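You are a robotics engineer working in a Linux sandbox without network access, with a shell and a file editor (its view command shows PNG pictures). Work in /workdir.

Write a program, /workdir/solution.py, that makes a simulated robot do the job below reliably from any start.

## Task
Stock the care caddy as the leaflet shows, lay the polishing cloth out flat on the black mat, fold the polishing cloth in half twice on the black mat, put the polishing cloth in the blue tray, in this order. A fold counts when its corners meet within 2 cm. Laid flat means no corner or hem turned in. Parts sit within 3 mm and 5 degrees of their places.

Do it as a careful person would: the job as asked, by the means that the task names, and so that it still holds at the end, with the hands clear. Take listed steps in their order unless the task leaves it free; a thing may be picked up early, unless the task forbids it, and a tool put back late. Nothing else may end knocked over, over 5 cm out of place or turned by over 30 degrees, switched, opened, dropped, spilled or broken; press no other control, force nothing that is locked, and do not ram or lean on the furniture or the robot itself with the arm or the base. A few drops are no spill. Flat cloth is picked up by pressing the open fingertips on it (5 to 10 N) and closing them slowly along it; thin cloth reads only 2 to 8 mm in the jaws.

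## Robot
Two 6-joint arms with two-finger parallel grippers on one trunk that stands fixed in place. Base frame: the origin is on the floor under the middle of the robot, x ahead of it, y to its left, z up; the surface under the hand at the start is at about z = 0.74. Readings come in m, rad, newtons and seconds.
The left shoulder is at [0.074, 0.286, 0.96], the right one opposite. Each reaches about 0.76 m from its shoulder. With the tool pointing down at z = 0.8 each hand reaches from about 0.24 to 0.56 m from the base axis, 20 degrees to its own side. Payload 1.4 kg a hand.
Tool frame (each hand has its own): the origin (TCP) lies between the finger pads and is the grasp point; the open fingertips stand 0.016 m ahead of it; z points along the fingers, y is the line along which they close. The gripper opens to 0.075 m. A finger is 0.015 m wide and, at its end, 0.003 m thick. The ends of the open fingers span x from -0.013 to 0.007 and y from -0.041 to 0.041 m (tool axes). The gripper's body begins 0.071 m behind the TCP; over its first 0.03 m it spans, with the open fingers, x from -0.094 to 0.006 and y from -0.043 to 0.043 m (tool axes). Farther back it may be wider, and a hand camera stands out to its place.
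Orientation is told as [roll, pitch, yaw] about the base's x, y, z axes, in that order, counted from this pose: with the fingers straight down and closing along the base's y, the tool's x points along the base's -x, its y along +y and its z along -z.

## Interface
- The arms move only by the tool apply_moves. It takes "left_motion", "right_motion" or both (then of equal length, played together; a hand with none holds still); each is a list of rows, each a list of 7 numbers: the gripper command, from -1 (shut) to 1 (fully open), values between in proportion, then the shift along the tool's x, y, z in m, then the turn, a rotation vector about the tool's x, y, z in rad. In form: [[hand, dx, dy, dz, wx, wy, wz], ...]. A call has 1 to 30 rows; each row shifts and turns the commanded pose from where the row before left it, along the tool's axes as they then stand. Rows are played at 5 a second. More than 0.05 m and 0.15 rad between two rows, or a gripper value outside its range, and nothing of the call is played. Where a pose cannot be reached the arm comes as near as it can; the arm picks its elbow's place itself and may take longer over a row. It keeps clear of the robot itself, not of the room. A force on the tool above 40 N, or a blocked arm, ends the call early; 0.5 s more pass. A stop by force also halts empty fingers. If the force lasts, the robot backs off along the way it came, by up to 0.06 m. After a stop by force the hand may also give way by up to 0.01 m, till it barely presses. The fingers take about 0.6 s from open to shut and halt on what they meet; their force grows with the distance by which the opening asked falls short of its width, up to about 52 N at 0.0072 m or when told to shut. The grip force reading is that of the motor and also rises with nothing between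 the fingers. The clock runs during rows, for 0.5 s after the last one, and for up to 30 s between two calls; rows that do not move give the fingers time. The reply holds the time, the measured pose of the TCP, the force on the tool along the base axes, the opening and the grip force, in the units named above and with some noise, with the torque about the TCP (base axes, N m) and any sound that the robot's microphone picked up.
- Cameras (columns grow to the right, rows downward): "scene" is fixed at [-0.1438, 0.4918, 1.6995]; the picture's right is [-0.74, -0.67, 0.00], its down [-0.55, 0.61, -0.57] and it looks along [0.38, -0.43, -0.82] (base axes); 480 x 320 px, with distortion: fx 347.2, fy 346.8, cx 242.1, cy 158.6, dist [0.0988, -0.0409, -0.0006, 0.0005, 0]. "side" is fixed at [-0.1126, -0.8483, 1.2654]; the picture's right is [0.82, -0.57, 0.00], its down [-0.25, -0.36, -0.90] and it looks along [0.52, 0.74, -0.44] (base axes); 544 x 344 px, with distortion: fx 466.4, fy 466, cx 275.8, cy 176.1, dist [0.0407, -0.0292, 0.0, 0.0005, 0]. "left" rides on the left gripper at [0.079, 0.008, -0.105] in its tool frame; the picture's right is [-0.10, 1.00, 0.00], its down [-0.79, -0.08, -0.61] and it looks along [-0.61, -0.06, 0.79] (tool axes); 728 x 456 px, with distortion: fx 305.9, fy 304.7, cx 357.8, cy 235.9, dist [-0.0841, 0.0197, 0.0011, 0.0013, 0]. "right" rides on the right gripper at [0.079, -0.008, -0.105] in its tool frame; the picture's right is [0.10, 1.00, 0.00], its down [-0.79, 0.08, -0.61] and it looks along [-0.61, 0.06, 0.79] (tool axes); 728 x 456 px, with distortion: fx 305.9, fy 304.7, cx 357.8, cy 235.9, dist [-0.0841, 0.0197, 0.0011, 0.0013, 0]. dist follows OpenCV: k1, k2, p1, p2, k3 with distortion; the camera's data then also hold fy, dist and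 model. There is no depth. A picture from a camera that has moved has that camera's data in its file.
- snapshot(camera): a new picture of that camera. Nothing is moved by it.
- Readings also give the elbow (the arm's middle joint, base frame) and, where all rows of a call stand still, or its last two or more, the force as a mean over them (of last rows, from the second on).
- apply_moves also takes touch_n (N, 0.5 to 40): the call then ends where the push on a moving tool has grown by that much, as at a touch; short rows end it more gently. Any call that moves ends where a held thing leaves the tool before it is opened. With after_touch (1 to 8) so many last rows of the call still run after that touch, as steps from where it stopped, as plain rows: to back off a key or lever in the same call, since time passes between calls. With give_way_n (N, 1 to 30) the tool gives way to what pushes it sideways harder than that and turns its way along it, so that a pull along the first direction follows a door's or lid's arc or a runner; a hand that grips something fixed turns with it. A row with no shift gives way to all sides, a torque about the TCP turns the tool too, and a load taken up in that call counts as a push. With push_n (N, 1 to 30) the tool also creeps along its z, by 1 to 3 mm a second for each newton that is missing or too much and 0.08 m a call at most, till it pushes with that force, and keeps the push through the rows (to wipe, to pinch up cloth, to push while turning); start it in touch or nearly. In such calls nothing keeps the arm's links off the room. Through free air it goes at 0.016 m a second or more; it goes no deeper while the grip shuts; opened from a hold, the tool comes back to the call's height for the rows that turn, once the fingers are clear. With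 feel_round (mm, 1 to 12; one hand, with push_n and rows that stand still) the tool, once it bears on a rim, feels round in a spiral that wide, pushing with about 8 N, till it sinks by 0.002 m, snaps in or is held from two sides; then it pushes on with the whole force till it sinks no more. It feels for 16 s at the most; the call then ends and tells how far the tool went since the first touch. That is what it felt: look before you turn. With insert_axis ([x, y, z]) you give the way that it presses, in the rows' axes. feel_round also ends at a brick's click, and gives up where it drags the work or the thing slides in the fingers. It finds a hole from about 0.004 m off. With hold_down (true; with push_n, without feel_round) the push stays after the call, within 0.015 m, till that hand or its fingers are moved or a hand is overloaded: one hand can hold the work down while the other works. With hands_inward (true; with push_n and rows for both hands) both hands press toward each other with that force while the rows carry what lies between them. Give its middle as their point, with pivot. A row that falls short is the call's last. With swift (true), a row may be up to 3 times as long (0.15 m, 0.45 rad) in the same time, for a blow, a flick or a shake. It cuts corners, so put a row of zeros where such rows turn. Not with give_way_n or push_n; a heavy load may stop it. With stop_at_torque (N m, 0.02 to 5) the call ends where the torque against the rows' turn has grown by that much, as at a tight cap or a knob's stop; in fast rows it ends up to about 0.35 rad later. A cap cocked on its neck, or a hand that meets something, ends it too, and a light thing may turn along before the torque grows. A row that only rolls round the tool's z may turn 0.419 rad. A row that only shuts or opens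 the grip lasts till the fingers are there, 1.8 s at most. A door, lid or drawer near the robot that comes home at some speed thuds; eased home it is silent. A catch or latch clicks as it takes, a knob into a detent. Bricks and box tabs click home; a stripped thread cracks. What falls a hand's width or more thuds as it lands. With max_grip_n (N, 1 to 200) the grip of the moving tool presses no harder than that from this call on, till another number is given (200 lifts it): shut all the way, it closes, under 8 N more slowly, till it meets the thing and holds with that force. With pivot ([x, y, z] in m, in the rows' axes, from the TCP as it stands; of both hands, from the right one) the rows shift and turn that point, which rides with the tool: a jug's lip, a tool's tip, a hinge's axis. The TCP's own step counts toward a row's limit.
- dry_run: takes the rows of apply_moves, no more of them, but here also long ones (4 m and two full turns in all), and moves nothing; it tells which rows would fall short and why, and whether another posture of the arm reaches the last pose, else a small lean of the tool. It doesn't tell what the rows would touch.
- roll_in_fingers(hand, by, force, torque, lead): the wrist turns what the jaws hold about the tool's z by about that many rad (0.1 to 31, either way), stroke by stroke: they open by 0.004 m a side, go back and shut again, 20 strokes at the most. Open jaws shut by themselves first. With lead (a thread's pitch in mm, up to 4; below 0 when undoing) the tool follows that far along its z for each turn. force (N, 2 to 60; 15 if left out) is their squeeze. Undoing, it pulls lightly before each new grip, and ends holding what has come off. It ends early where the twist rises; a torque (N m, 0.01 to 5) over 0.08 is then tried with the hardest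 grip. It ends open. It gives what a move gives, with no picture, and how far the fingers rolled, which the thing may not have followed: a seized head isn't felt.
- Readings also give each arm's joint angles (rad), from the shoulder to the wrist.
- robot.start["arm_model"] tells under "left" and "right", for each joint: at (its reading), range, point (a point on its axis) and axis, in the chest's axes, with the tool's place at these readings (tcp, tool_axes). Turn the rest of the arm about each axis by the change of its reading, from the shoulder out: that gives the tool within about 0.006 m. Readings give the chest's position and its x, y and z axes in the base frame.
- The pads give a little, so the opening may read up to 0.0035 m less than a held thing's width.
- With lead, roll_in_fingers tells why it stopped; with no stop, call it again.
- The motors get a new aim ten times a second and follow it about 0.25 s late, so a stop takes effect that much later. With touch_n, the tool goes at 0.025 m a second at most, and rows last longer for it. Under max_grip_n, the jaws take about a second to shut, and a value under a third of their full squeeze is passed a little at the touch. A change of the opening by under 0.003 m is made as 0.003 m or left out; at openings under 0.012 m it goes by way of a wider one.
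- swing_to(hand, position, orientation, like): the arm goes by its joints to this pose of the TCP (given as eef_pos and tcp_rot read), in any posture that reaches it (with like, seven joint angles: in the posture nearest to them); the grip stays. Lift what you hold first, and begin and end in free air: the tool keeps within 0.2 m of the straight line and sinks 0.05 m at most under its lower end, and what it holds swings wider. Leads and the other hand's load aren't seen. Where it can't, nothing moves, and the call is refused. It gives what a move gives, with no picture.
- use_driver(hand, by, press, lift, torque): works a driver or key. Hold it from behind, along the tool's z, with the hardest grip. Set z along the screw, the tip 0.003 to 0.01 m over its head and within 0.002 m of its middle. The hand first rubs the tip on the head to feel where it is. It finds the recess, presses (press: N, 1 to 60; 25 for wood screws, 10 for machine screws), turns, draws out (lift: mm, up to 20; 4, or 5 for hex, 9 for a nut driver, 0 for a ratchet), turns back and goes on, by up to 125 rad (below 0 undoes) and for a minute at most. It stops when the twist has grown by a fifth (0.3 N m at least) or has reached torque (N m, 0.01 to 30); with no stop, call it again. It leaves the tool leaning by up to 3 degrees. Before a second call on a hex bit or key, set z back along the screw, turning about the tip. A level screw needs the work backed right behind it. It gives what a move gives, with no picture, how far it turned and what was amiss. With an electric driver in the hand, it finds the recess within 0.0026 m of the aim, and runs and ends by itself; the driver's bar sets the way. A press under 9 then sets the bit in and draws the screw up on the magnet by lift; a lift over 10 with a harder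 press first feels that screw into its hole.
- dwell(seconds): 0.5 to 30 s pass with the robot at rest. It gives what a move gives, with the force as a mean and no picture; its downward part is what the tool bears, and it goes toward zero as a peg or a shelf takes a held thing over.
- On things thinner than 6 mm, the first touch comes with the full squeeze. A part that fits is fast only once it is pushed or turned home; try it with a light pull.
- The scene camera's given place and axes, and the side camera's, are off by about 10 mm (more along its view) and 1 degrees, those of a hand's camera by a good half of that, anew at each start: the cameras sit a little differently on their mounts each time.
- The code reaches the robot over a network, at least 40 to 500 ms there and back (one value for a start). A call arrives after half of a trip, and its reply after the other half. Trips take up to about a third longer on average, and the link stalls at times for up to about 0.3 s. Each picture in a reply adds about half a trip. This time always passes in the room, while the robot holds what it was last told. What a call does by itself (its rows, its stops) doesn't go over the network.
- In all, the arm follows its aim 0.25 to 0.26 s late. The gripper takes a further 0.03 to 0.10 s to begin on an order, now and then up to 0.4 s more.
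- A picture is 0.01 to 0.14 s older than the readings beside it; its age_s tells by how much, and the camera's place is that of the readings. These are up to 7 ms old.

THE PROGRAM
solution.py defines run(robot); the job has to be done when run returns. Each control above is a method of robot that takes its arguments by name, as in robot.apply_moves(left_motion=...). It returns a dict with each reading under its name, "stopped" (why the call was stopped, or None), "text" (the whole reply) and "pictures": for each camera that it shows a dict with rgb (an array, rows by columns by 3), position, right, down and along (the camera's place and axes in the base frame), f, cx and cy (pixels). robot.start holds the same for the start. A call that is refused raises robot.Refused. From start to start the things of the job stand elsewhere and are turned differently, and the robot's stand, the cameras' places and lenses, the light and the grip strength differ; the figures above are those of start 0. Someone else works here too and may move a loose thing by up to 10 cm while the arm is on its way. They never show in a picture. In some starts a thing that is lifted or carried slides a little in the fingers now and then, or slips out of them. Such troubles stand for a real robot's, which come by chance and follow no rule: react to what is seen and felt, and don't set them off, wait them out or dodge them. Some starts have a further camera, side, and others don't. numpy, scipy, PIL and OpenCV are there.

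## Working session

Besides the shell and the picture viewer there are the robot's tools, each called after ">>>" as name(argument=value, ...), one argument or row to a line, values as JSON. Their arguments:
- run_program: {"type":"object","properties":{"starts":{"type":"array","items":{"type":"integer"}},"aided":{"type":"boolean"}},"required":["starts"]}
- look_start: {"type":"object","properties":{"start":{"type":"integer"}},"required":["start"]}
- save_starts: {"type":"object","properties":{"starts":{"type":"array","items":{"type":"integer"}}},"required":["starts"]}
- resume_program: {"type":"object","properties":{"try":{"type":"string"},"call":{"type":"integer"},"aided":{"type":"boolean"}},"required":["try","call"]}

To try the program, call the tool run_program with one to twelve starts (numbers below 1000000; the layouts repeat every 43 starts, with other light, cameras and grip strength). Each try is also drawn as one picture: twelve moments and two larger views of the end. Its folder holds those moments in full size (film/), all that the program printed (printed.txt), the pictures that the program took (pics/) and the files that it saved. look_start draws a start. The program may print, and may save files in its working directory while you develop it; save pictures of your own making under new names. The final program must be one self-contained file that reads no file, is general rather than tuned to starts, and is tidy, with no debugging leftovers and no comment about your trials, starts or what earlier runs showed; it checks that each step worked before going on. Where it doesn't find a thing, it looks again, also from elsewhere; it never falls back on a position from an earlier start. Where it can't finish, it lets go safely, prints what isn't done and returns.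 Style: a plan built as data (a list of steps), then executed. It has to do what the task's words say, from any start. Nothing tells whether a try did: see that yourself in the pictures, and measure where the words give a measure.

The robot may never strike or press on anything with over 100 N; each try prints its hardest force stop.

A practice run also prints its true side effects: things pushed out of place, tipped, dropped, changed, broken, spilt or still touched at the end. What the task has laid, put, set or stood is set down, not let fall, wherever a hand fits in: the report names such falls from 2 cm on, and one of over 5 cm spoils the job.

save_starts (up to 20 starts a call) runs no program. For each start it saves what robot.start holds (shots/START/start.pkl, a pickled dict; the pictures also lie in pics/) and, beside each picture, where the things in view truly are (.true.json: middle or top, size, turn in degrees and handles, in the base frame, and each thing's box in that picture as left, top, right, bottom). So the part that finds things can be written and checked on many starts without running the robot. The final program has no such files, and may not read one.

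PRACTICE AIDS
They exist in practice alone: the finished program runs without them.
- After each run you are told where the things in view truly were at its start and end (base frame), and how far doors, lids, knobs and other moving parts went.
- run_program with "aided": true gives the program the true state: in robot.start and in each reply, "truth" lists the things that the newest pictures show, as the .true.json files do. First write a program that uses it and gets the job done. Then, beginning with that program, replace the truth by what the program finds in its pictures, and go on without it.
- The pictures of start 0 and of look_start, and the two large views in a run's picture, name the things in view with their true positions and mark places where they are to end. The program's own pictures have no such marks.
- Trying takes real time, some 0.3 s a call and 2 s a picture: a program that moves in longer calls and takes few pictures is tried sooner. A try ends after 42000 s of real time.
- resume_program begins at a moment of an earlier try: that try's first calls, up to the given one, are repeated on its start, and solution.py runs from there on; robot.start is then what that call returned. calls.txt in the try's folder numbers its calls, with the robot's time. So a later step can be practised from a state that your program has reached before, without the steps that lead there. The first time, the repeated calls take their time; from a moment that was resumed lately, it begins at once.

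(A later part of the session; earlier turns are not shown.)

```bash
cd /workdir && cat src/f_cell.py src/b_motion.py
```

```text
class Cell:
    """The robot in true coordinates: moves, pictures and the lie of the table."""

    def __init__(self, robot):
        self.rig = Rig(robot)
        self.hands = self.rig.hands
        self.calibration = Calibration(self.rig)
        self.arms = self.calibration.arms
        self.room = Room()
        self.mat = self.tray = self.caddy = None

    def pose(self, side):
        return self.arms[side].now()

    def tips(self, side):
        return tips_of(self.pose(side))

    def radial(self, side, point):
        return heading(np.asarray(point[:2]) - self.hands[side].arm.base[:2])

    def balls(self, side, poses, width):
        arm = self.hands[side].arm
        return arm_balls(arm, arm.solve(poses), width)

    def bulk(self, side, q, width):
        """The arm's balls both where it truly is and where the robot takes it to be, at one posture or several."""
        model = self.arms[side]
        q = np.atleast_2d(q)
        return arm_balls(model.arm, np.stack([q, q - model.bend(model.loads(q.mean(axis=0)), model.errors)]), width)

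    def bulk_at(self, side, poses, width):
        return self.bulk(side, self.hands[side].arm.solve(np.array(poses)), width)

    def room_at(self, side, poses, width, skip=()):
        """How much room the arm has at a pose, or at each of several; -1 where it cannot get there."""
        arm = self.hands[side].arm
        q = arm.solve(poses)
        return np.where(self.arms[side].allows(q), self.room.clearance(arm_balls(arm, q, width), skip), -1.0)

    def leaning(self, side, point, axes, least=0.0, width=0.0):
        """The pose with the fingertips at this point that leans out from these axes no more than it must."""
        leans = least + np.radians(np.arange(0, 86, 5))
        poses = with_tips_at(point, rot(np.outer(leans, level(self.radial(side, point) - math.pi / 2))) @ axes)
        fitting = np.flatnonzero(self.room_at(side, poses, width) > 0.004)
        return poses[fitting[0]] if len(fitting) else None

    def above(self, side, pose, height):
        """A pose drawn back from this one by that height, leaning out if the arm's reach asks for it."""
        back = -height * unit(pose[:3, 2] - UP)
        found = self.leaning(side, tips_of(pose) + back, pose[:3, :3])
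        return self.hands[side].arm.nearest(shifted(pose, back)) if found is None else found

    def stance(self, side, point, yaw=None, least=0.0):
        yaw = self.radial(side, point) if yaw is None else yaw
        pose = self.leaning(side, np.array(point, float), tool_axes(yaw), least)
        if pose is None:
            raise Trouble(f"the {side} hand cannot reach {np.round(point, 2)}")
        return pose

    def home(self, side):
        middle = 0.0 if self.mat is None else self.mat.place[1]
        return self.stance(side, [0.27, middle + self.hands[side].sign * 0.42, 0.98])

    def move(self, goals, grips=None, **options):
        """Moves the hands to true poses, or through lists of them. Returns why it stopped early, or None."""
        readings = {side: [self.arms[side].reading_for(pose) for pose in (goal if isinstance(goal, list) else [goal])]
                    for side, goal in goals.items()}
        return self.rig.go(readings, grips, **options)

    def can(self, ways, width):
        """Whether the robot itself would let the hands through these poses; a hand with none goes home."""
        paths = {}
        for side in SIDES:
            way = ways.get(side, [self.home(side)])
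            point = tips_of(way[0])
            way = [self.stance(side, [max(point[0], 0.28), point[1], max(point[2], 0.88)])] + way
            paths[side] = [(self.arms[side].reading_for(pose), grip_for(width)) for pose in way]
        return self.rig.foresee(paths)

    def shift(self, shifts, grips=None, **options):
        return self.rig.go({side: shifted(self.hands[side].goal, by) for side, by in shifts.items()}, grips, **options)

    def bend(self, side, changes, **options):
        """Turns joints by each of these changes in turn, leaving the others where friction holds them."""
        hand = self.hands[side]
        return self.rig.go({side: list(hand.arm.forward(hand.arm.solve(hand.goal) + np.array(changes)))}, **options)

    def ground(self, point):
        return MAT_Z if np.all(np.abs(apply(inverse(level_frame(self.mat.place)), point)[:2]) < MAT_HALF) else TABLE_Z

    def set_grips(self, grips, rows=1):
        paths = {}
        for side, grip in grips.items():
            hand = self.hands[side]
            paths[side] = [(hand.goal, g) for g in np.linspace(hand.grip, grip, rows + 1)[1:]]
        return self.rig.play(paths)

    def sweep(self, side, poses):
        """The arm's postures all along its way, by its joints, through these poses."""
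        q = self.hands[side].arm.solve(np.array(poses))
        return np.vstack([np.linspace(a, b, 12) for a, b in zip(q, q[1:])])

    def way(self, side, start, goal, width):
        """The shortest of a few ways between two poses that keeps clear of the room."""
        ways = [[goal]]
        for height in (0.86, 0.92, 0.98):
            up, over = [self.leaning(side, at_height(tips_of(pose), max(height, tips_of(pose)[2])), pose[:3, :3], width=width)
                        for pose in (start, goal)]
            ways += [[pose for pose in via if pose is not None] + [goal] for via in ([up], [over], [up, over])]
        ways.append(ways[-1][:1] + [self.home(side)] + ways[-1][1:])
        rooms = []
        for way in ways:
            room = self.room.clearance(arm_balls(self.hands[side].arm, self.sweep(side, [start] + way), width))
            if room.min() > min(0.02, room[0], room[-1]) - 0.002:
                return way
            rooms.append(room.min())
        return ways[int(np.argmax(rooms))]

    def schedule(self, goals, widths):
        """Stages, each a way for one hand or both, that take the hands to their goals clear of each other."""
        orders = [[goals]] + [[{side: goals[side]} for side in order] for order in (list(goals), list(goals)[::-1])]
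        for side in SIDES:
            orders.append([{side: self.home(side)}] + [{s: goals[s]} for s in (other_side(side), side) if s in goals])
        tried = []
        for order in orders:
            now, stages, room = {side: self.pose(side) for side in SIDES}, [], []
            for stage in order:
                ways = {side: self.way(side, now[side], goal, widths[side]) for side, goal in stage.items()}
                legs = max(len(way) for way in ways.values())
                ends = {**now, **stage}
                sweeps = [self.sweep(side, ([now[side]] + ways.get(side, []) + [ends[side]] * legs)[:legs + 1]) for side in SIDES]
                room += list(between(*[self.bulk(side, q, widths[side]) for side, q in zip(SIDES, sweeps)]).min(axis=0))
                now = ends
                stages.append(ways)
            if min(room) > min(0.015, room[0], room[-1]) - 0.002:
                return stages
            tried.append((min(room), stages))
        return max(tried, key=lambda t: t[0])[1]

    def travel(self, goals, widths=None, speed=0.25, rest=0):
        """Takes the hands through free air to these poses, with their fingers at these widths."""
        grips = {side: grip_for(width) for side, width in (widths or {}).items()}
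        for _ in range(3):
            spans = {side: max(hand.width, (widths or {}).get(side, 0.0)) for side, hand in self.hands.items()}
            for stage in self.schedule(goals, spans):
                if self.move(stage, grips, speed=speed, rest=rest, by_joints=True, persist=True):
                    self.shift({side: [0, hand.sign * 0.03, 0.02] for side, hand in self.hands.items()})
                    break
            if all(np.dot(gap(self.pose(side), goal), (1, 0.2)) < 0.03 for side, goal in goals.items()):
                return
        raise Hindered("a hand could not get to where it was sent")

    def look(self, side):
        view = self.arms[side].adopt(View(self.rig.picture(side)))
        other = other_side(side)
        view.hide_balls(*self.balls(other, self.pose(other), self.hands[other].width))
        view.hide_ledge(TRUNK_X + 0.006, TRUNK_Z)
        return view

    def look_at(self, side, point, back, height, yaw=0.0):
        """A picture taken with the open hand this far short of a point, at this height over the table."""
        point = at_height(point, TABLE_Z + height) - back * level(yaw)
        self.travel({side: self.stance(side, [max(point[0], 0.25), *point[1:]], yaw)}, {side: OPEN_WIDTH}, rest=1)
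        return self.look(side)

    def learn(self, views, landmarks, reaches=(12, 6, 3)):
        """Fits the arms' errors anew, with what these pictures show of the landmarks."""
        for view in views:
            for landmark in landmarks:
                seen = sight(view, landmark, landmark.place, reaches, [0.01] * 3 + [0.02] * 3)
                if seen and seen[2] > 0.5:
                    self.calibration.note(view, landmark, *seen[:2], landmark.place)
        self.calibration.refit()
        for view in views:
            self.arms[view.side].settle(view)

    def find(self, kind, side, views, hidden=False):
        """The tray or the caddy, on this hand's side of the mat; looks from other places if these pictures do not show it."""
        centre = self.mat.place[:2] + [0.0, self.hands[side].sign * 0.34]
        stances = [(0.03, 0.28, 0.0), (0.1, 0.3, 0.5), (0.1, 0.3, -0.5), (-0.08, 0.24, 0.0)]
        while True:
            score, found = max([(0.0, None)] + [locate(view, kind, centre, 0.19, 30, hidden) for view in views], key=lambda f: f[0])
            if score > 0.3:
                self.room.things[kind.name] = (Rim if kind is Tray else Block)(*found.box())
                return found
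            if not stances:
                raise Trouble(f"the {kind.name} was not found")
            views, hidden = [self.look_at(side, centre, *stances.pop(0))], False

    def find_mat(self):
        views = [self.arms[side].adopt(View(self.rig.robot.start["pictures"][side])) for side in SIDES]
        for side in SIDES + (None,):
            score, place = max((match_rectangle(view, Mat, (0.42, 0.0), 0.25) for view in views), key=lambda m: m[0])
            if score > 0.9:
                self.mat = Mat(place)
                return views
            if side is None:
                raise Trouble("the black mat was not found")
            sign = self.hands[side].sign
            views.append(self.look_at(side, [0.4, sign * 0.12], 0.08, 0.3, -sign * 0.5))

    def survey(self):
        """Finds the mat, learns both arms' errors from views of it, and finds what stands round it."""
        views = self.find_mat()
        middle = self.mat.place
        for back, out, z, lean, turn in [(0.10, 0.20, 0.95, 0, -45), (0.12, 0.13, 1.06, 15, -10),
                                         (0.16, 0.14, 0.93, 0, 30), (-0.02, 0.20, 0.95, 0, -55)]:
            goals = {}
            for side, hand in self.hands.items():
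                point = [max(middle[0] - back, 0.27), middle[1] + hand.sign * out, z - 0.016]
                yaw = self.radial(side, point) + hand.sign * math.radians(turn)
                goals[side] = self.stance(side, point, yaw, math.radians(lean))
            self.travel(goals, rest=1)
            views += [self.look(side) for side in SIDES]
        for view in views:
            score, place = match_rectangle(view, Mat, middle, 0.06)
            seen = score > 0.9 and sight(view, self.mat, place, (25, 14, 8, 4, 3), [0.02] * 3 + [0.05] * 3)
            if seen and seen[2] > 0.5:
                self.calibration.note(view, self.mat, *seen[:2], place)
        self.learn(views, [])
        self.calibration.sightings.clear()
        self.learn(views, [self.mat])
        score, foot = match_leaflet(views, self.mat)
        if score < 0.4:
            score, foot = match_leaflet(views + [self.look_at("right", middle, 0.08, 0.3, 0.0)], self.mat)
        if score >= 0.4:
            sheet = frame(rot(foot[2] * UP) @ rot([0, 0.32, 0]), at_height(foot, TABLE_Z))
            self.room.things["leaflet"] = Block(sheet @ frame(np.eye(3), [0.045, 0, 0.14]), (0.05, LEAFLET_WIDTH / 2 + 0.02, 0.15))
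        for side, hand in self.hands.items():
            beside = frame(np.eye(3), [0.5, self.mat.place[1] + hand.sign * 0.79, 0.72])
            self.room.things[side + " bench"] = Block(beside, (0.4, 0.2, 0.1))
        self.tray = self.find(Tray, "left", views)
        self.caddy = self.find(Caddy, "right", views)


class Trouble(Exception):
    """A step that cannot be finished."""


class Hindered(Trouble):
    """A move that the arms could not make."""


class Hand:
    """What one hand was last told, and what it last read."""

    FRICTION = np.array([0.0035, 0.010, 0.011, 0.007, 0.005, 0.006])

    def __init__(self, start, side):
        self.side = side
        self.sign = 1.0 if side == "left" else -1.0
        self.arm = Kinematics(start, side)
        self.read(start)
        self.goal = self.arm.first.copy()
        self.aim = self.arm.first.copy()
        self.lead = np.zeros(6)
        self.grip = 1.0

    def read(self, reply):
        name = self.side
        self.q = np.array(reply[name + "_joint angles"], float)[Kinematics.JOINTS]
        axes = Rotation.from_euler("xyz", reply[name + "_tcp_rot"]).as_matrix() @ FINGERS_DOWN
        self.pose = frame(axes, reply[name + "_eef_pos"])
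        self.width = reply[name + "_gripper_width"]
        self.force = np.array(reply.get(name + "_mean force", reply[name + "_ft_force"]), float)

    def allow_for(self, error):
        """Takes it that the hand stands this far off its goal, so that the next move makes up for it."""
        self.goal, self.aim = shifted(self.goal, error), shifted(self.aim, error)

    def commands(self, path):
        """For each (pose, grip): the pose to command, led by as much as the joints trail, and that lead."""
        q, lead, result = self.arm.solve(self.goal), self.lead, []
        for pose, _ in path:
            new = self.arm.solve(pose)
            lead = np.clip(lead + 12 * (new - q), -self.FRICTION, self.FRICTION)
            q = new
            result.append((self.arm.forward(q + lead) @ inverse(self.arm.forward(q)) @ pose, lead))
        return result


def grip_for(width):
    return float(np.clip(2 * width / OPEN_WIDTH - 1, -1, 1))


def gap(a, b):
    """Distance and angle between two poses."""
    return np.linalg.norm(a[:3, 3] - b[:3, 3]), np.linalg.norm(rotvec(a[:3, :3].T @ b[:3, :3]))


class Rig:
    """Turns poses in the robot's readings into rows, and keeps track of the commanded poses."""

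    def __init__(self, robot):
        self.robot = robot
        self.hands = {side: Hand(robot.start, side) for side in SIDES}
        self.reply = robot.start
        self.rows_played = 0

    def take(self, reply):
        self.reply = reply
        for hand in self.hands.values():
            hand.read(reply)
        return reply

    def play(self, paths, **options):
        """Plays lists of (pose, grip), one row each. Returns why it stopped early, or None."""
        count = max(len(path) for path in paths.values())
        for first in range(0, count, 30):
            motions, parts = {}, {}
            for side, path in paths.items():
                hand = self.hands[side]
                part = [(hand.arm.nearest(pose), grip) for pose, grip in (path + path[-1:] * count)[first:min(first + 30, count)]]
                parts[side] = [(*row, *command) for row, command in zip(part, hand.commands(part))]
                rows, last = [], hand.aim
                for _, grip, aim, _ in parts[side]:
                    step = inverse(last) @ aim
                    six = np.r_[step[:3, 3], rotvec(step[:3, :3])]
                    six /= max(1.0, np.linalg.norm(six[:3]) / 0.049, np.linalg.norm(six[3:]) / 0.148)
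                    rows.append([float(v) for v in (grip, *six)])
                    last = last @ nudge(six)
                parts[side][-1] = (*parts[side][-1][:2], last, parts[side][-1][3])
                motions[side + "_motion"] = rows
            reply = self.take(self.robot.apply_moves(**motions, **options))
            astray = [self.follow(self.hands[side], part, reply["stopped"], options) for side, part in parts.items()]
            if reply["stopped"] or any(astray):
                row = re.search(r"row (\d+)", reply["stopped"] or "")
                self.rows_played = first + (int(row[1]) - 1 if row else 0)
                return reply["stopped"] or "a hand fell short of its path"
        return None

    def follow(self, hand, part, stopped, options):
        """Works out where a call left the commanded pose; true if the hand did not keep to its path."""
        before = (hand.goal, hand.grip, hand.aim, hand.lead)
        hand.goal, hand.grip, hand.aim, hand.lead = part[-1]
        distance, angle = gap(hand.goal, hand.pose)
        short = any(key.startswith(hand.side) and "out of reach" in key for key in self.reply)
        astray = short or angle > 0.1 or (distance > 0.03 and "push_n" not in options)
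        if stopped or astray:
            stops = [(blend(a[0], b[0], s), b[1], blend(a[2], b[2], s), b[3])
                     for a, b in zip([before] + part, part) for s in np.linspace(0, 1, 11)]
            hand.goal, hand.grip, hand.aim, hand.lead = min(stops, key=lambda s: np.dot(gap(s[0], hand.pose), (1, 0.1)))
            distance, angle = gap(hand.goal, hand.pose)
            if short or distance > 0.02 or angle > 0.06:
                hand.goal, hand.aim = hand.pose.copy(), hand.pose.copy()
        if "push_n" in options:
            off = hand.pose[:3, 3] - hand.goal[:3, 3]
            along = hand.goal[:3, 2]
            off = off if "feel_round" in options else along * (along @ off)
            hand.goal, hand.aim = shifted(hand.goal, off), shifted(hand.aim, off + 0.002 * along)
        return astray and not stopped

    def route(self, goals, grips=None, speed=0.2, by_joints=False):
        """Rows that take the hands together through their lists of poses, and the leg that each row is on."""
        paths, legs = {side: [] for side in goals}, []
        last = {side: self.hands[side].goal for side in goals}
        for leg in range(max(len(goal) for goal in goals.values())):
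            ends = {side: goal[min(leg, len(goal) - 1)] for side, goal in goals.items()}
            curves = {side: self.curve(self.hands[side], last[side], end, by_joints) for side, end in ends.items()}
            rows = 1
            for curve in curves.values():
                poses = [curve(s) for s in np.linspace(0, 1, 7)]
                distance, angle = 6 * np.max([gap(a, b) for a, b in zip(poses, poses[1:])], axis=0)
                rows = max(rows, math.ceil(distance / min(0.035, speed / 5) - 1e-6), math.ceil(angle / 0.11))
            for side, curve in curves.items():
                grip = (grips or {}).get(side, self.hands[side].grip)
                paths[side] += [(curve((i + 1) / rows), grip) for i in range(rows)]
            legs += [leg] * rows
            last = ends
        return paths, legs

    @staticmethod
    def curve(hand, a, b, by_joints):
        """The way from pose a to b: straight where the arm can do that, else by its joints."""
        qa, qb = hand.arm.solve(a), hand.arm.solve(b)
        if by_joints or not hand.arm.allows(hand.arm.solve(blend(a, b, 0.5))):
            return lambda s: hand.arm.forward(qa + s * (qb - qa))
        return lambda s: blend(a, b, s)

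    def go(self, goals, grips=None, speed=0.2, rest=0, by_joints=False, persist=False, **options):
        """Moves through the poses; with persist, on to the end even if something slips from a hand."""
        goals = {side: goal if isinstance(goal, list) else [goal] for side, goal in goals.items()}
        paths, legs = self.route(goals, grips, speed, by_joints)
        stopped = self.play({side: path + path[-1:] * rest for side, path in paths.items()}, **options)
        if persist and stopped and "left the tool" in stopped:
            leg = legs[min(self.rows_played, len(legs) - 1)]
            return self.go({side: goal[min(leg, len(goal) - 1):] for side, goal in goals.items()},
                           grips, speed, rest, by_joints, persist, **options)
        if not stopped and not options:
            for side in goals:
                hand = self.hands[side]
                if hand.pose[2, 3] > MAT_Z + 0.1:
                    hand.aim = shifted(hand.aim, 0.3 * (hand.pose[:3, 3] - hand.goal[:3, 3]))
        return stopped

    def trim(self, sides, within=0.0015, tries=3):
        """Works the hands onto their goals against the joints' friction."""
        for _ in range(tries):
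            paths = {}
            for side in sides:
                hand = self.hands[side]
                if np.linalg.norm(hand.goal[:3, 3] - hand.pose[:3, 3]) > within:
                    paths[side] = [(hand.goal, hand.grip)]
                    hand.allow_for(hand.pose[:3, 3] - hand.goal[:3, 3])
            if not paths or self.play(paths):
                return

    def foresee(self, paths):
        """Whether the robot finds every (pose, grip) of these lists in reach, once it has got to the first."""
        motions, count = {}, max(len(path) for path in paths.values())
        for side, path in paths.items():
            path = (path + path[-1:] * count)[:count]
            steps = [inverse(a) @ b for a, (b, _) in zip([self.hands[side].aim] + [pose for pose, _ in path], path)]
            motions[side + "_motion"] = [[float(v) for v in (grip, *step[:3, 3], *rotvec(step[:3, :3]))]
                                         for step, (_, grip) in zip(steps, path)]
        try:
            text = self.robot.dry_run(**motions)["text"]
        except self.robot.Refused:
            return False
        return all(rows.strip() == "1" for rows in re.findall(r"fall short: row ([\d, ]+)", text))

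    def picture(self, camera):
        return self.robot.snapshot(camera=camera)["pictures"][camera]
```

```bash
cd /workdir && cat src/h_cloth_hands.py src/g_cloth_sight.py
```

```text
class Grasp:
    """A place to pinch the cloth, the way into the cloth from there, and the tip that it was measured from."""

    def __init__(self, point, inward, tip=None):
        self.point, self.inward, self.tip = np.array(point, float), inward, tip


class Track:
    """One hand's way with the cloth: its poses from the pinch on, and its yaw at the end."""

    def __init__(self, side, grasp, cost, poses, yaw, turn):
        self.side, self.grasp, self.cost, self.poses, self.yaw = side, grasp, cost, poses, yaw
        self.inward = rot(turn * UP) @ grasp.inward


class ClothHands:
    """Pinching the cloth, hanging it and laying it down."""

    WIDTH, FORCE, DEPTH = 0.045, 7.0, 0.026
    HANG = 0.265

    def __init__(self, cell):
        self.cell, self.hands = cell, cell.hands
        self.middle = at_height(cell.mat.place, MAT_Z)

    def surface(self, point):
        return MAT_Z if np.all(np.abs(point[:2] - self.middle[:2]) < MAT_HALF + 0.01) else TABLE_Z

    def grasp(self, tip, depth=DEPTH):
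        point = tip.point + depth * tip.inward
        return Grasp(at_height(point, self.surface(point)), tip.inward, tip.point)

    def holds(self, side):
        return self.hands[side].grip < -0.9 and 0.0005 < self.hands[side].width < 0.03

    def on_table(self, side, point, yaws):
        """For each yaw, the least lean (nan if there is none) at which both fingertips can stand on this point."""
        leans = np.radians([0, 8, 16, -8, 24, 32, -16, 40])
        poses = with_tips_at(point, tool_axes(np.asarray(yaws, float)[:, None], leans))
        fitting = (self.cell.room_at(side, poses, self.WIDTH + 0.01) > 0.002) & (
            self.cell.room_at(side, raised(poses, 0.025), self.WIDTH) > 0.002)
        return np.where(fitting.any(axis=1), leans[fitting.argmax(axis=1)], np.nan)

    def options(self, side, grasp, ridge=None):
        """Ways to pinch, as (cost, yaw, lean); best with the ridge between the fingers along the given heading."""
        ridge = heading(grasp.inward) if ridge is None else ridge
        radial = self.cell.radial(side, grasp.point)
        yaws = radial + wrap(ridge - radial + np.radians(np.arange(0, 360, 15)))
        return sorted((0.5 * abs(wrap(yaw - ridge, math.pi)) + 0.8 * abs(lean) + 0.1 * abs(yaw - radial), yaw, lean)
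                      for yaw, lean in zip(yaws, self.on_table(side, grasp.point, yaws)) if np.isfinite(lean))

    def along(self, side, stations, yaw, lean, turn):
        """Poses through stations (point, share of the turn done); the last stands on the table. None if out of reach."""
        poses = []
        for point, share in stations[:-1]:
            poses.append(self.cell.leaning(side, point, tool_axes(yaw + share * turn, lean * max(0.0, 1 - 2 * share))))
            if poses[-1] is None:
                return None
        end = stations[-1][0]
        last = self.on_table(side, end, [yaw + turn])[0]
        if np.isfinite(last):
            return poses + [with_tips_at(end, tool_axes(yaw + turn, last))]
        last = self.cell.leaning(side, end + 0.008 * UP, tool_axes(yaw + turn), width=0.03)
        return None if last is None else poses + [last]

    def track(self, side, grasp, option, stations, turn):
        cost, yaw, lean = option
        poses = self.along(side, stations, yaw, lean, turn)
        if poses:
            cost += 0.8 * math.acos(min(1.0, -poses[-1][2, 2])) + 3 * abs(poses[-1][2, 1])
            return Track(side, grasp, cost, [with_tips_at(grasp.point, tool_axes(yaw, lean))] + poses, yaw + turn, turn)

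    def best_pair(self, tracks):
        """Of each hand's tracks the cheapest two that keep clear of each other, or None."""
        bulks = {}
        for pair in sorted(((a, b) for a in tracks["left"] for b in tracks["right"] if a and b), key=lambda p: p[0].cost + p[1].cost):
            for track in pair:
                if track not in bulks:
                    bulks[track] = self.cell.bulk_at(track.side, track.poses, self.WIDTH)
            if between(*(bulks[track] for track in pair)).min() > 0.012:
                return pair
        return None

    def footprint(self, views, centre, half, z=MAT_Z + 0.003):
        return Footprint(views, centre, half, z, [thing for name, thing in self.cell.room.things.items() if name in HOLES or name == "caddy"])

    def overview(self):
        goals = {side: self.cell.stance(side, [self.middle[0] - 0.08, self.middle[1] + hand.sign * 0.13, 0.99], -hand.sign * 0.45)
                 for side, hand in self.hands.items()}
        self.cell.travel(goals, dict.fromkeys(SIDES, OPEN_WIDTH), rest=1)
        return self.footprint([self.cell.look(side) for side in SIDES], self.middle, 0.3)

    def aim(self, grasps, poses):
        """Brings the open fingers over their places, looks again from close by, and returns the poses put right."""
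        cell, poses = self.cell, dict(poses)
        cell.travel({side: cell.above(side, pose, 0.065) for side, pose in poses.items()}, dict.fromkeys(poses, self.WIDTH), rest=1)
        for side, grasp in grasps.items():
            if grasp.tip is not None:
                tips = self.footprint([cell.look(side)], grasp.tip, 0.09, grasp.tip[2]).tips()
                offsets = [tip.point - grasp.tip for tip in tips if apart(tip.point, grasp.tip) < 0.025]
                poses[side] = shifted(poses[side], min(offsets, key=np.linalg.norm, default=0.0))
        return poses

    def pinch(self, poses):
        """Presses the open fingertips on the cloth, closes them and lifts a little. Returns the hands that hold it."""
        cell = self.cell
        cell.move({side: [raised(pose, 0.018), pose] for side, pose in poses.items()}, speed=0.12, rest=1)
        deeper = {side: np.clip((self.FORCE - self.hands[side].force[2]) / 450, -0.012, 0.012) for side in poses}
        grips = [grip_for(width) for width in np.linspace(self.WIDTH, 0.006, 5)] + [-1.0]
        cell.rig.play({side: [(raised(self.hands[side].goal, -deeper[side]), grip) for grip in grips] for side in poses})
        cell.move({side: cell.above(side, pose, 0.04) for side, pose in poses.items()}, dict.fromkeys(poses, -1.0), speed=0.12, persist=True)
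        return [side for side in poses if self.holds(side)]

    def take(self, tracks):
        """Pinches with each hand, once more with any that missed; true if all hold."""
        missed = {track.side: track for track in tracks}
        for extra in (0.0, 0.008):
            poses = self.aim({side: track.grasp for side, track in missed.items()},
                             {side: shifted(track.poses[0], extra * track.grasp.inward) for side, track in missed.items()})
            held = self.pinch(poses)
            missed = {side: track for side, track in missed.items() if side not in held}
            if not missed:
                return True
        self.put_down()
        return False

    def let_go(self, inwards):
        """Opens the fingers on the table, the inner one staying where it is, and lifts them."""
        paths = {}
        for side, inward in inwards.items():
            closing = self.cell.pose(side)[:3, 1] * [1, 1, 0]
            away = -self.WIDTH / 2 * (closing @ inward) * closing
            goal = self.hands[side].goal
            paths[side] = [(shifted(goal, share * away), grip_for(share * self.WIDTH)) for share in (0.25, 0.5, 0.75, 1, 1)]
        self.cell.rig.play(paths)
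        self.cell.move({side: self.cell.above(side, self.cell.pose(side), 0.06) for side in inwards},
                       dict.fromkeys(inwards, grip_for(self.WIDTH)), persist=True)

    def put_down(self):
        """Lowers whatever the hands hold to the table below them, and opens them."""
        holding = [side for side in SIDES if self.holds(side)]
        if holding:
            self.cell.move({side: raised(self.cell.pose(side), MAT_Z + 0.008 - self.cell.tips(side)[2]) for side in holding}, persist=True)
            self.let_go(dict.fromkeys(holding, np.zeros(3)))

    def stretch(self):
        """Draws the hands apart till the cloth is taut between them; returns their distance."""
        def spread():
            return apart(self.cell.tips("left"), self.cell.tips("right"))

        asked = spread()
        while asked < 0.44 and all(self.holds(side) for side in SIDES):
            stopped = self.cell.shift({side: [0, hand.sign * 0.012, 0] for side, hand in self.hands.items()}, speed=0.1)
            asked += 0.024
            pull = (self.hands["right"].force[1] - self.hands["left"].force[1]) / 2
            if stopped or (asked - spread() > 0.015 and pull > 2.3) or asked - spread() > 0.035:
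                return spread() - 0.006 - 0.002 * max(pull - 2, 0)
        return spread()

    @staticmethod
    def descent(start, end, hang):
        """Points from which a hanging cloth lands with its tail at start, and is drawn out and dragged on to end."""
        along, length = unit((end - start) * [1, 1, 0]), apart(start, end)
        profile = [(0.0, 1.08), (0.04, 0.92), (0.2, 0.76), (0.55, 0.5), (0.88, 0.25), (1.04, 0.13)]
        points = [at_height(start + min(run * hang, length - 0.03) * along, MAT_Z + rise * hang) for run, rise in profile]
        return points + [at_height(end - 0.008 * along, MAT_Z + 0.018), end]

    def laying(self, width, way):
        """The way of the middle between the hands as they lay down a cloth held this wide."""
        x, slack = self.middle[0], max(MAT_HALF[1] - width / 2 - 0.05, 0.0)
        y = np.clip(0.02, self.middle[1] - slack, self.middle[1] + slack)
        start, end = (x + 0.195, max(x - 0.145, 0.225)) if way < 0 else (max(x - 0.26, 0.2), min(x + 0.15, max(x + 0.105, 0.56)))
        return self.descent(np.array([start, y, 0.0]), np.array([end, y, MAT_Z + 0.001]), self.HANG)

    def plan_spread(self, first, second, bulk, width):
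        """The cheapest way (cost, tracks, way) to take the cloth by two places, turn it square and lay it, or None."""
        plans = []
        for pair in ((first, second), (second, first)):
            edge = pair[0].point - pair[1].point
            swing = wrap(math.pi / 2 - heading(edge))
            if abs(swing) > 2.1:
                continue
            options = [self.options(side, grasp)[:9] for side, grasp in zip(SIDES, pair)]
            lean_of_bulk = np.cross(unit(edge), bulk - pair[1].point)[2]
            for way in (1, -1):
                laying = self.laying(width, way)
                low, top = (pair[0].point + pair[1].point) / 2, at_height(laying[0] - [max(laying[0][0] - 0.55, 0), 0, 0], 1.07)
                tracks = {}
                for side, grasp, choices in zip(SIDES, pair, options):
                    sign = self.hands[side].sign
                    stations = [(at_height(low + share * (top - low), low[2] + share ** 0.6 * (top[2] - low[2]))
                                 + sign * (0.5 - 0.04 * share) * rot(share * swing * UP) @ edge, share)
                                for share in (0.15, 0.4, 0.7, 1.0)]
                    stations += [(point + [0, sign * width / 2, 0], 1.0) for point in laying]
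                    askew = wrap(heading(grasp.inward) - heading(-sign * edge))
                    turn = swing + np.clip(askew, -1.0, 1.0) - askew
                    tracks[side] = [self.track(side, grasp, option, stations, turn) for option in choices]
                best = self.best_pair(tracks)
                if best:
                    plans.append((best[0].cost + best[1].cost + 0.3 * abs(swing) + np.clip(-way * lean_of_bulk * 60, 0, 3), best, way))
        return min(plans, key=lambda plan: plan[0], default=None)

    def hang(self, tracks):
        """Takes the cloth up taut between both hands; returns the taut width, or None if it was not picked up."""
        if not self.take(tracks):
            return None
        self.cell.move({track.side: track.poses[1:5] for track in tracks}, persist=True)
        return self.stretch()

    def lay(self, tracks, width, way):
        laying = self.laying(width, way)
        poses = {track.side: self.along(track.side, [(point + [0, self.hands[track.side].sign * width / 2, 0], 1.0) for point in laying],
                                        track.yaw, 0, 0) for track in tracks}
        if None in poses.values():
            poses = {track.side: track.poses[5:] for track in tracks}
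        self.cell.move({side: way[0] for side, way in poses.items()}, speed=0.14, persist=True)
        self.cell.move({side: way[1:] for side, way in poses.items()}, speed=0.16, persist=True)
        self.let_go({track.side: track.inward for track in tracks})

    def plan_drape(self, grasp, hang=0.37):
        """The cheapest track on which to hang the cloth from one place and draw it out across the mat, or None."""
        tracks = []
        for side in SIDES:
            other = other_side(side)
            parked = self.cell.bulk_at(other, self.cell.home(other), 0.0)
            options = self.options(side, grasp)[:5]
            for direction in np.radians([-90, -110, -130, -70, 90, 110, 130, 70]):
                along, turn = level(direction), wrap(direction + math.pi - heading(grasp.inward))
                end = self.middle + 0.004 * UP + 0.45 * hang * along + [np.clip(0.40 - self.middle[0], -0.05, 0.05), 0, 0]
                descent = self.descent(end - 1.25 * hang * along, end, hang)
                tail = np.array([at_height(point, MAT_Z + 0.01) for point in descent[:3]])
                snags = sum(thing.distance(tail).min() < 0.02 for thing in self.cell.room.things.values())
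                stations = [(at_height(grasp.point + share * (descent[0] - grasp.point), grasp.point[2] + share ** 0.5 * hang), share)
                            for share in (0.1, 0.35, 0.65)] + [(point, 1.0) for point in descent]
                for option in options:
                    for part in (1.0, 0.5):
                        track = self.track(side, grasp, option, stations, part * turn)
                        if track and between(self.cell.bulk_at(side, track.poses, 0.0), parked).min() > 0.012:
                            track.cost += (1.1 - part) * abs(turn) + snags + abs(along[0]) / 2
                            tracks.append(track)
                            break
        return min(tracks, key=lambda track: track.cost, default=None)

    def drape(self, track):
        other = other_side(track.side)
        self.cell.travel({other: self.cell.home(other)}, {other: 0.0})
        if not self.take([track]):
            return False
        self.cell.move({track.side: track.poses[1:]}, persist=True)
        held = self.holds(track.side)
        self.let_go({track.side: track.inward})
        return held


class Tip:
    """A pointed place on the cloth's outline."""

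    def __init__(self, point, inward, angle, blunt, arms):
        self.point, self.inward, self.angle, self.blunt, self.arms = point, inward, angle, blunt, arms


class Footprint:
    """The cloth as seen from above, put together from pictures."""

    STEP = 0.001

    def __init__(self, views, centre, half, z, things=()):
        self.grid = level_grid([*centre[:2], 0], (half, half), self.STEP, z)
        self.z = z
        lowest = np.full(self.grid.shape[:2], np.inf, np.float32)
        for view in views:
            pixels = view.project(self.grid)
            hidden = np.any([view.hidden] + [view.covered_by(thing.corners(), 4) for thing in things], axis=0)
            seen = sample((~hidden).astype(np.float32), pixels) > 0.99
            lowest = np.where(seen, np.minimum(lowest, sample(view.cached(clothiness), pixels)), lowest)
        self.known = np.isfinite(lowest)
        self.values = np.where(self.known, lowest, 0).astype(np.float32)
        mask = cv2.morphologyEx((self.values > 1).astype(np.uint8), cv2.MORPH_OPEN, np.ones((2, 2), np.uint8))
        count, labels, stats, middles = cv2.connectedComponentsWithStats(mask)
        self.area, self.outline = 0.0, np.zeros((0, 3))
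        if count > 1:
            self.mask = ndimage.binary_fill_holes(labels == 1 + np.argmax(stats[1:, cv2.CC_STAT_AREA]))
            self.area = self.mask.sum() * self.STEP ** 2
            self.middle = self.grid[self.mask].mean(axis=0)
            self.trace()

    def trace(self):
        """The outline, anticlockwise at even steps, and which of its points are truly the cloth's edge."""
        contour = max(cv2.findContours(self.mask.astype(np.uint8), cv2.RETR_EXTERNAL, cv2.CHAIN_APPROX_NONE)[0], key=len)[:, 0]
        free = ndimage.binary_erosion(self.known, iterations=3)[contour[:, 1], contour[:, 0]]
        points = ndimage.gaussian_filter1d(self.grid[contour[:, 1], contour[:, 0]], 1.0, axis=0, mode="wrap")
        if np.cross(points - self.middle, np.roll(points, -1, axis=0) - self.middle)[:, 2].sum() < 0:
            points, free = points[::-1], free[::-1]
        run = np.r_[0, np.cumsum(np.linalg.norm(np.diff(points, axis=0, append=points[:1]), axis=1))]
        at = np.arange(0, run[-1], self.STEP)
        self.outline = np.column_stack([np.interp(at, run, np.r_[column, column[0]]) for column in points.T])
        self.free = np.interp(at, run, np.r_[free, free[0]]) > 0.99

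    def straight_run(self, index, way, tolerance=0.004):
        """How far the outline runs straight on from a point."""
        count = len(self.outline)
        best = 0.0
        for length in range(20, min(320, count // 2), 5):
            piece = self.outline[(index + way * np.arange(3, length)) % count, :2]
            off = (piece - piece[0]) @ (unit(piece[-1] - piece[0])[::-1] * [1, -1])
            if np.ptp(off) > tolerance + 0.02 * length * self.STEP:
                break
            best = length * self.STEP
        return best

    def tips(self, span=22, widest=2.3):
        count = len(self.outline)
        if count < 6 * span:
            return []
        back, ahead = (np.roll(self.outline, k, axis=0) - self.outline for k in (span, -span))
        angles = np.arctan2(np.cross(ahead, back)[:, 2], np.sum(ahead * back, axis=1)) % (2 * math.pi)
        sharpest = angles == ndimage.minimum_filter1d(angles, 2 * span + 1, mode="wrap")
        clear = ndimage.minimum_filter1d(self.free, span + 1, mode="wrap")
        found = []
        for i in np.flatnonzero(sharpest & clear & (angles < widest)):
            inward, angle = unit(unit(back[i]) + unit(ahead[i])), angles[i]
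            around = (i + np.arange(-8, 9)) % count
            i = around[np.argmin(self.outline[around] @ inward)]
            short = [unit(self.outline[(i + k) % count] - self.outline[i]) for k in (-6, 6)]
            blunt = math.acos(np.clip(short[0] @ short[1], -1, 1))
            found.append(Tip(self.outline[i], inward, angle, blunt, [self.straight_run(i, way) for way in (-1, 1)]))
        return found


def clothiness(rgb):
    """Over 1 where the picture shows the yellow cloth."""
    yellow = yellowness(rgb)
    logs = log_colours(rgb)
    tint = np.median(np.append(yellow[(np.abs(yellow) < 0.25) & (np.abs(greenness(rgb)) < 0.1)], 0.0))
    glare = np.clip((np.exp(logs[..., :2].min(axis=2)) - 215) / 30, 0, 1)
    needed = 0.30 - 0.24 * glare
    return (np.minimum((yellow - tint) / needed, 3) * (logs[..., 0] > logs[..., 1] - 0.1)).astype(np.float32)
```

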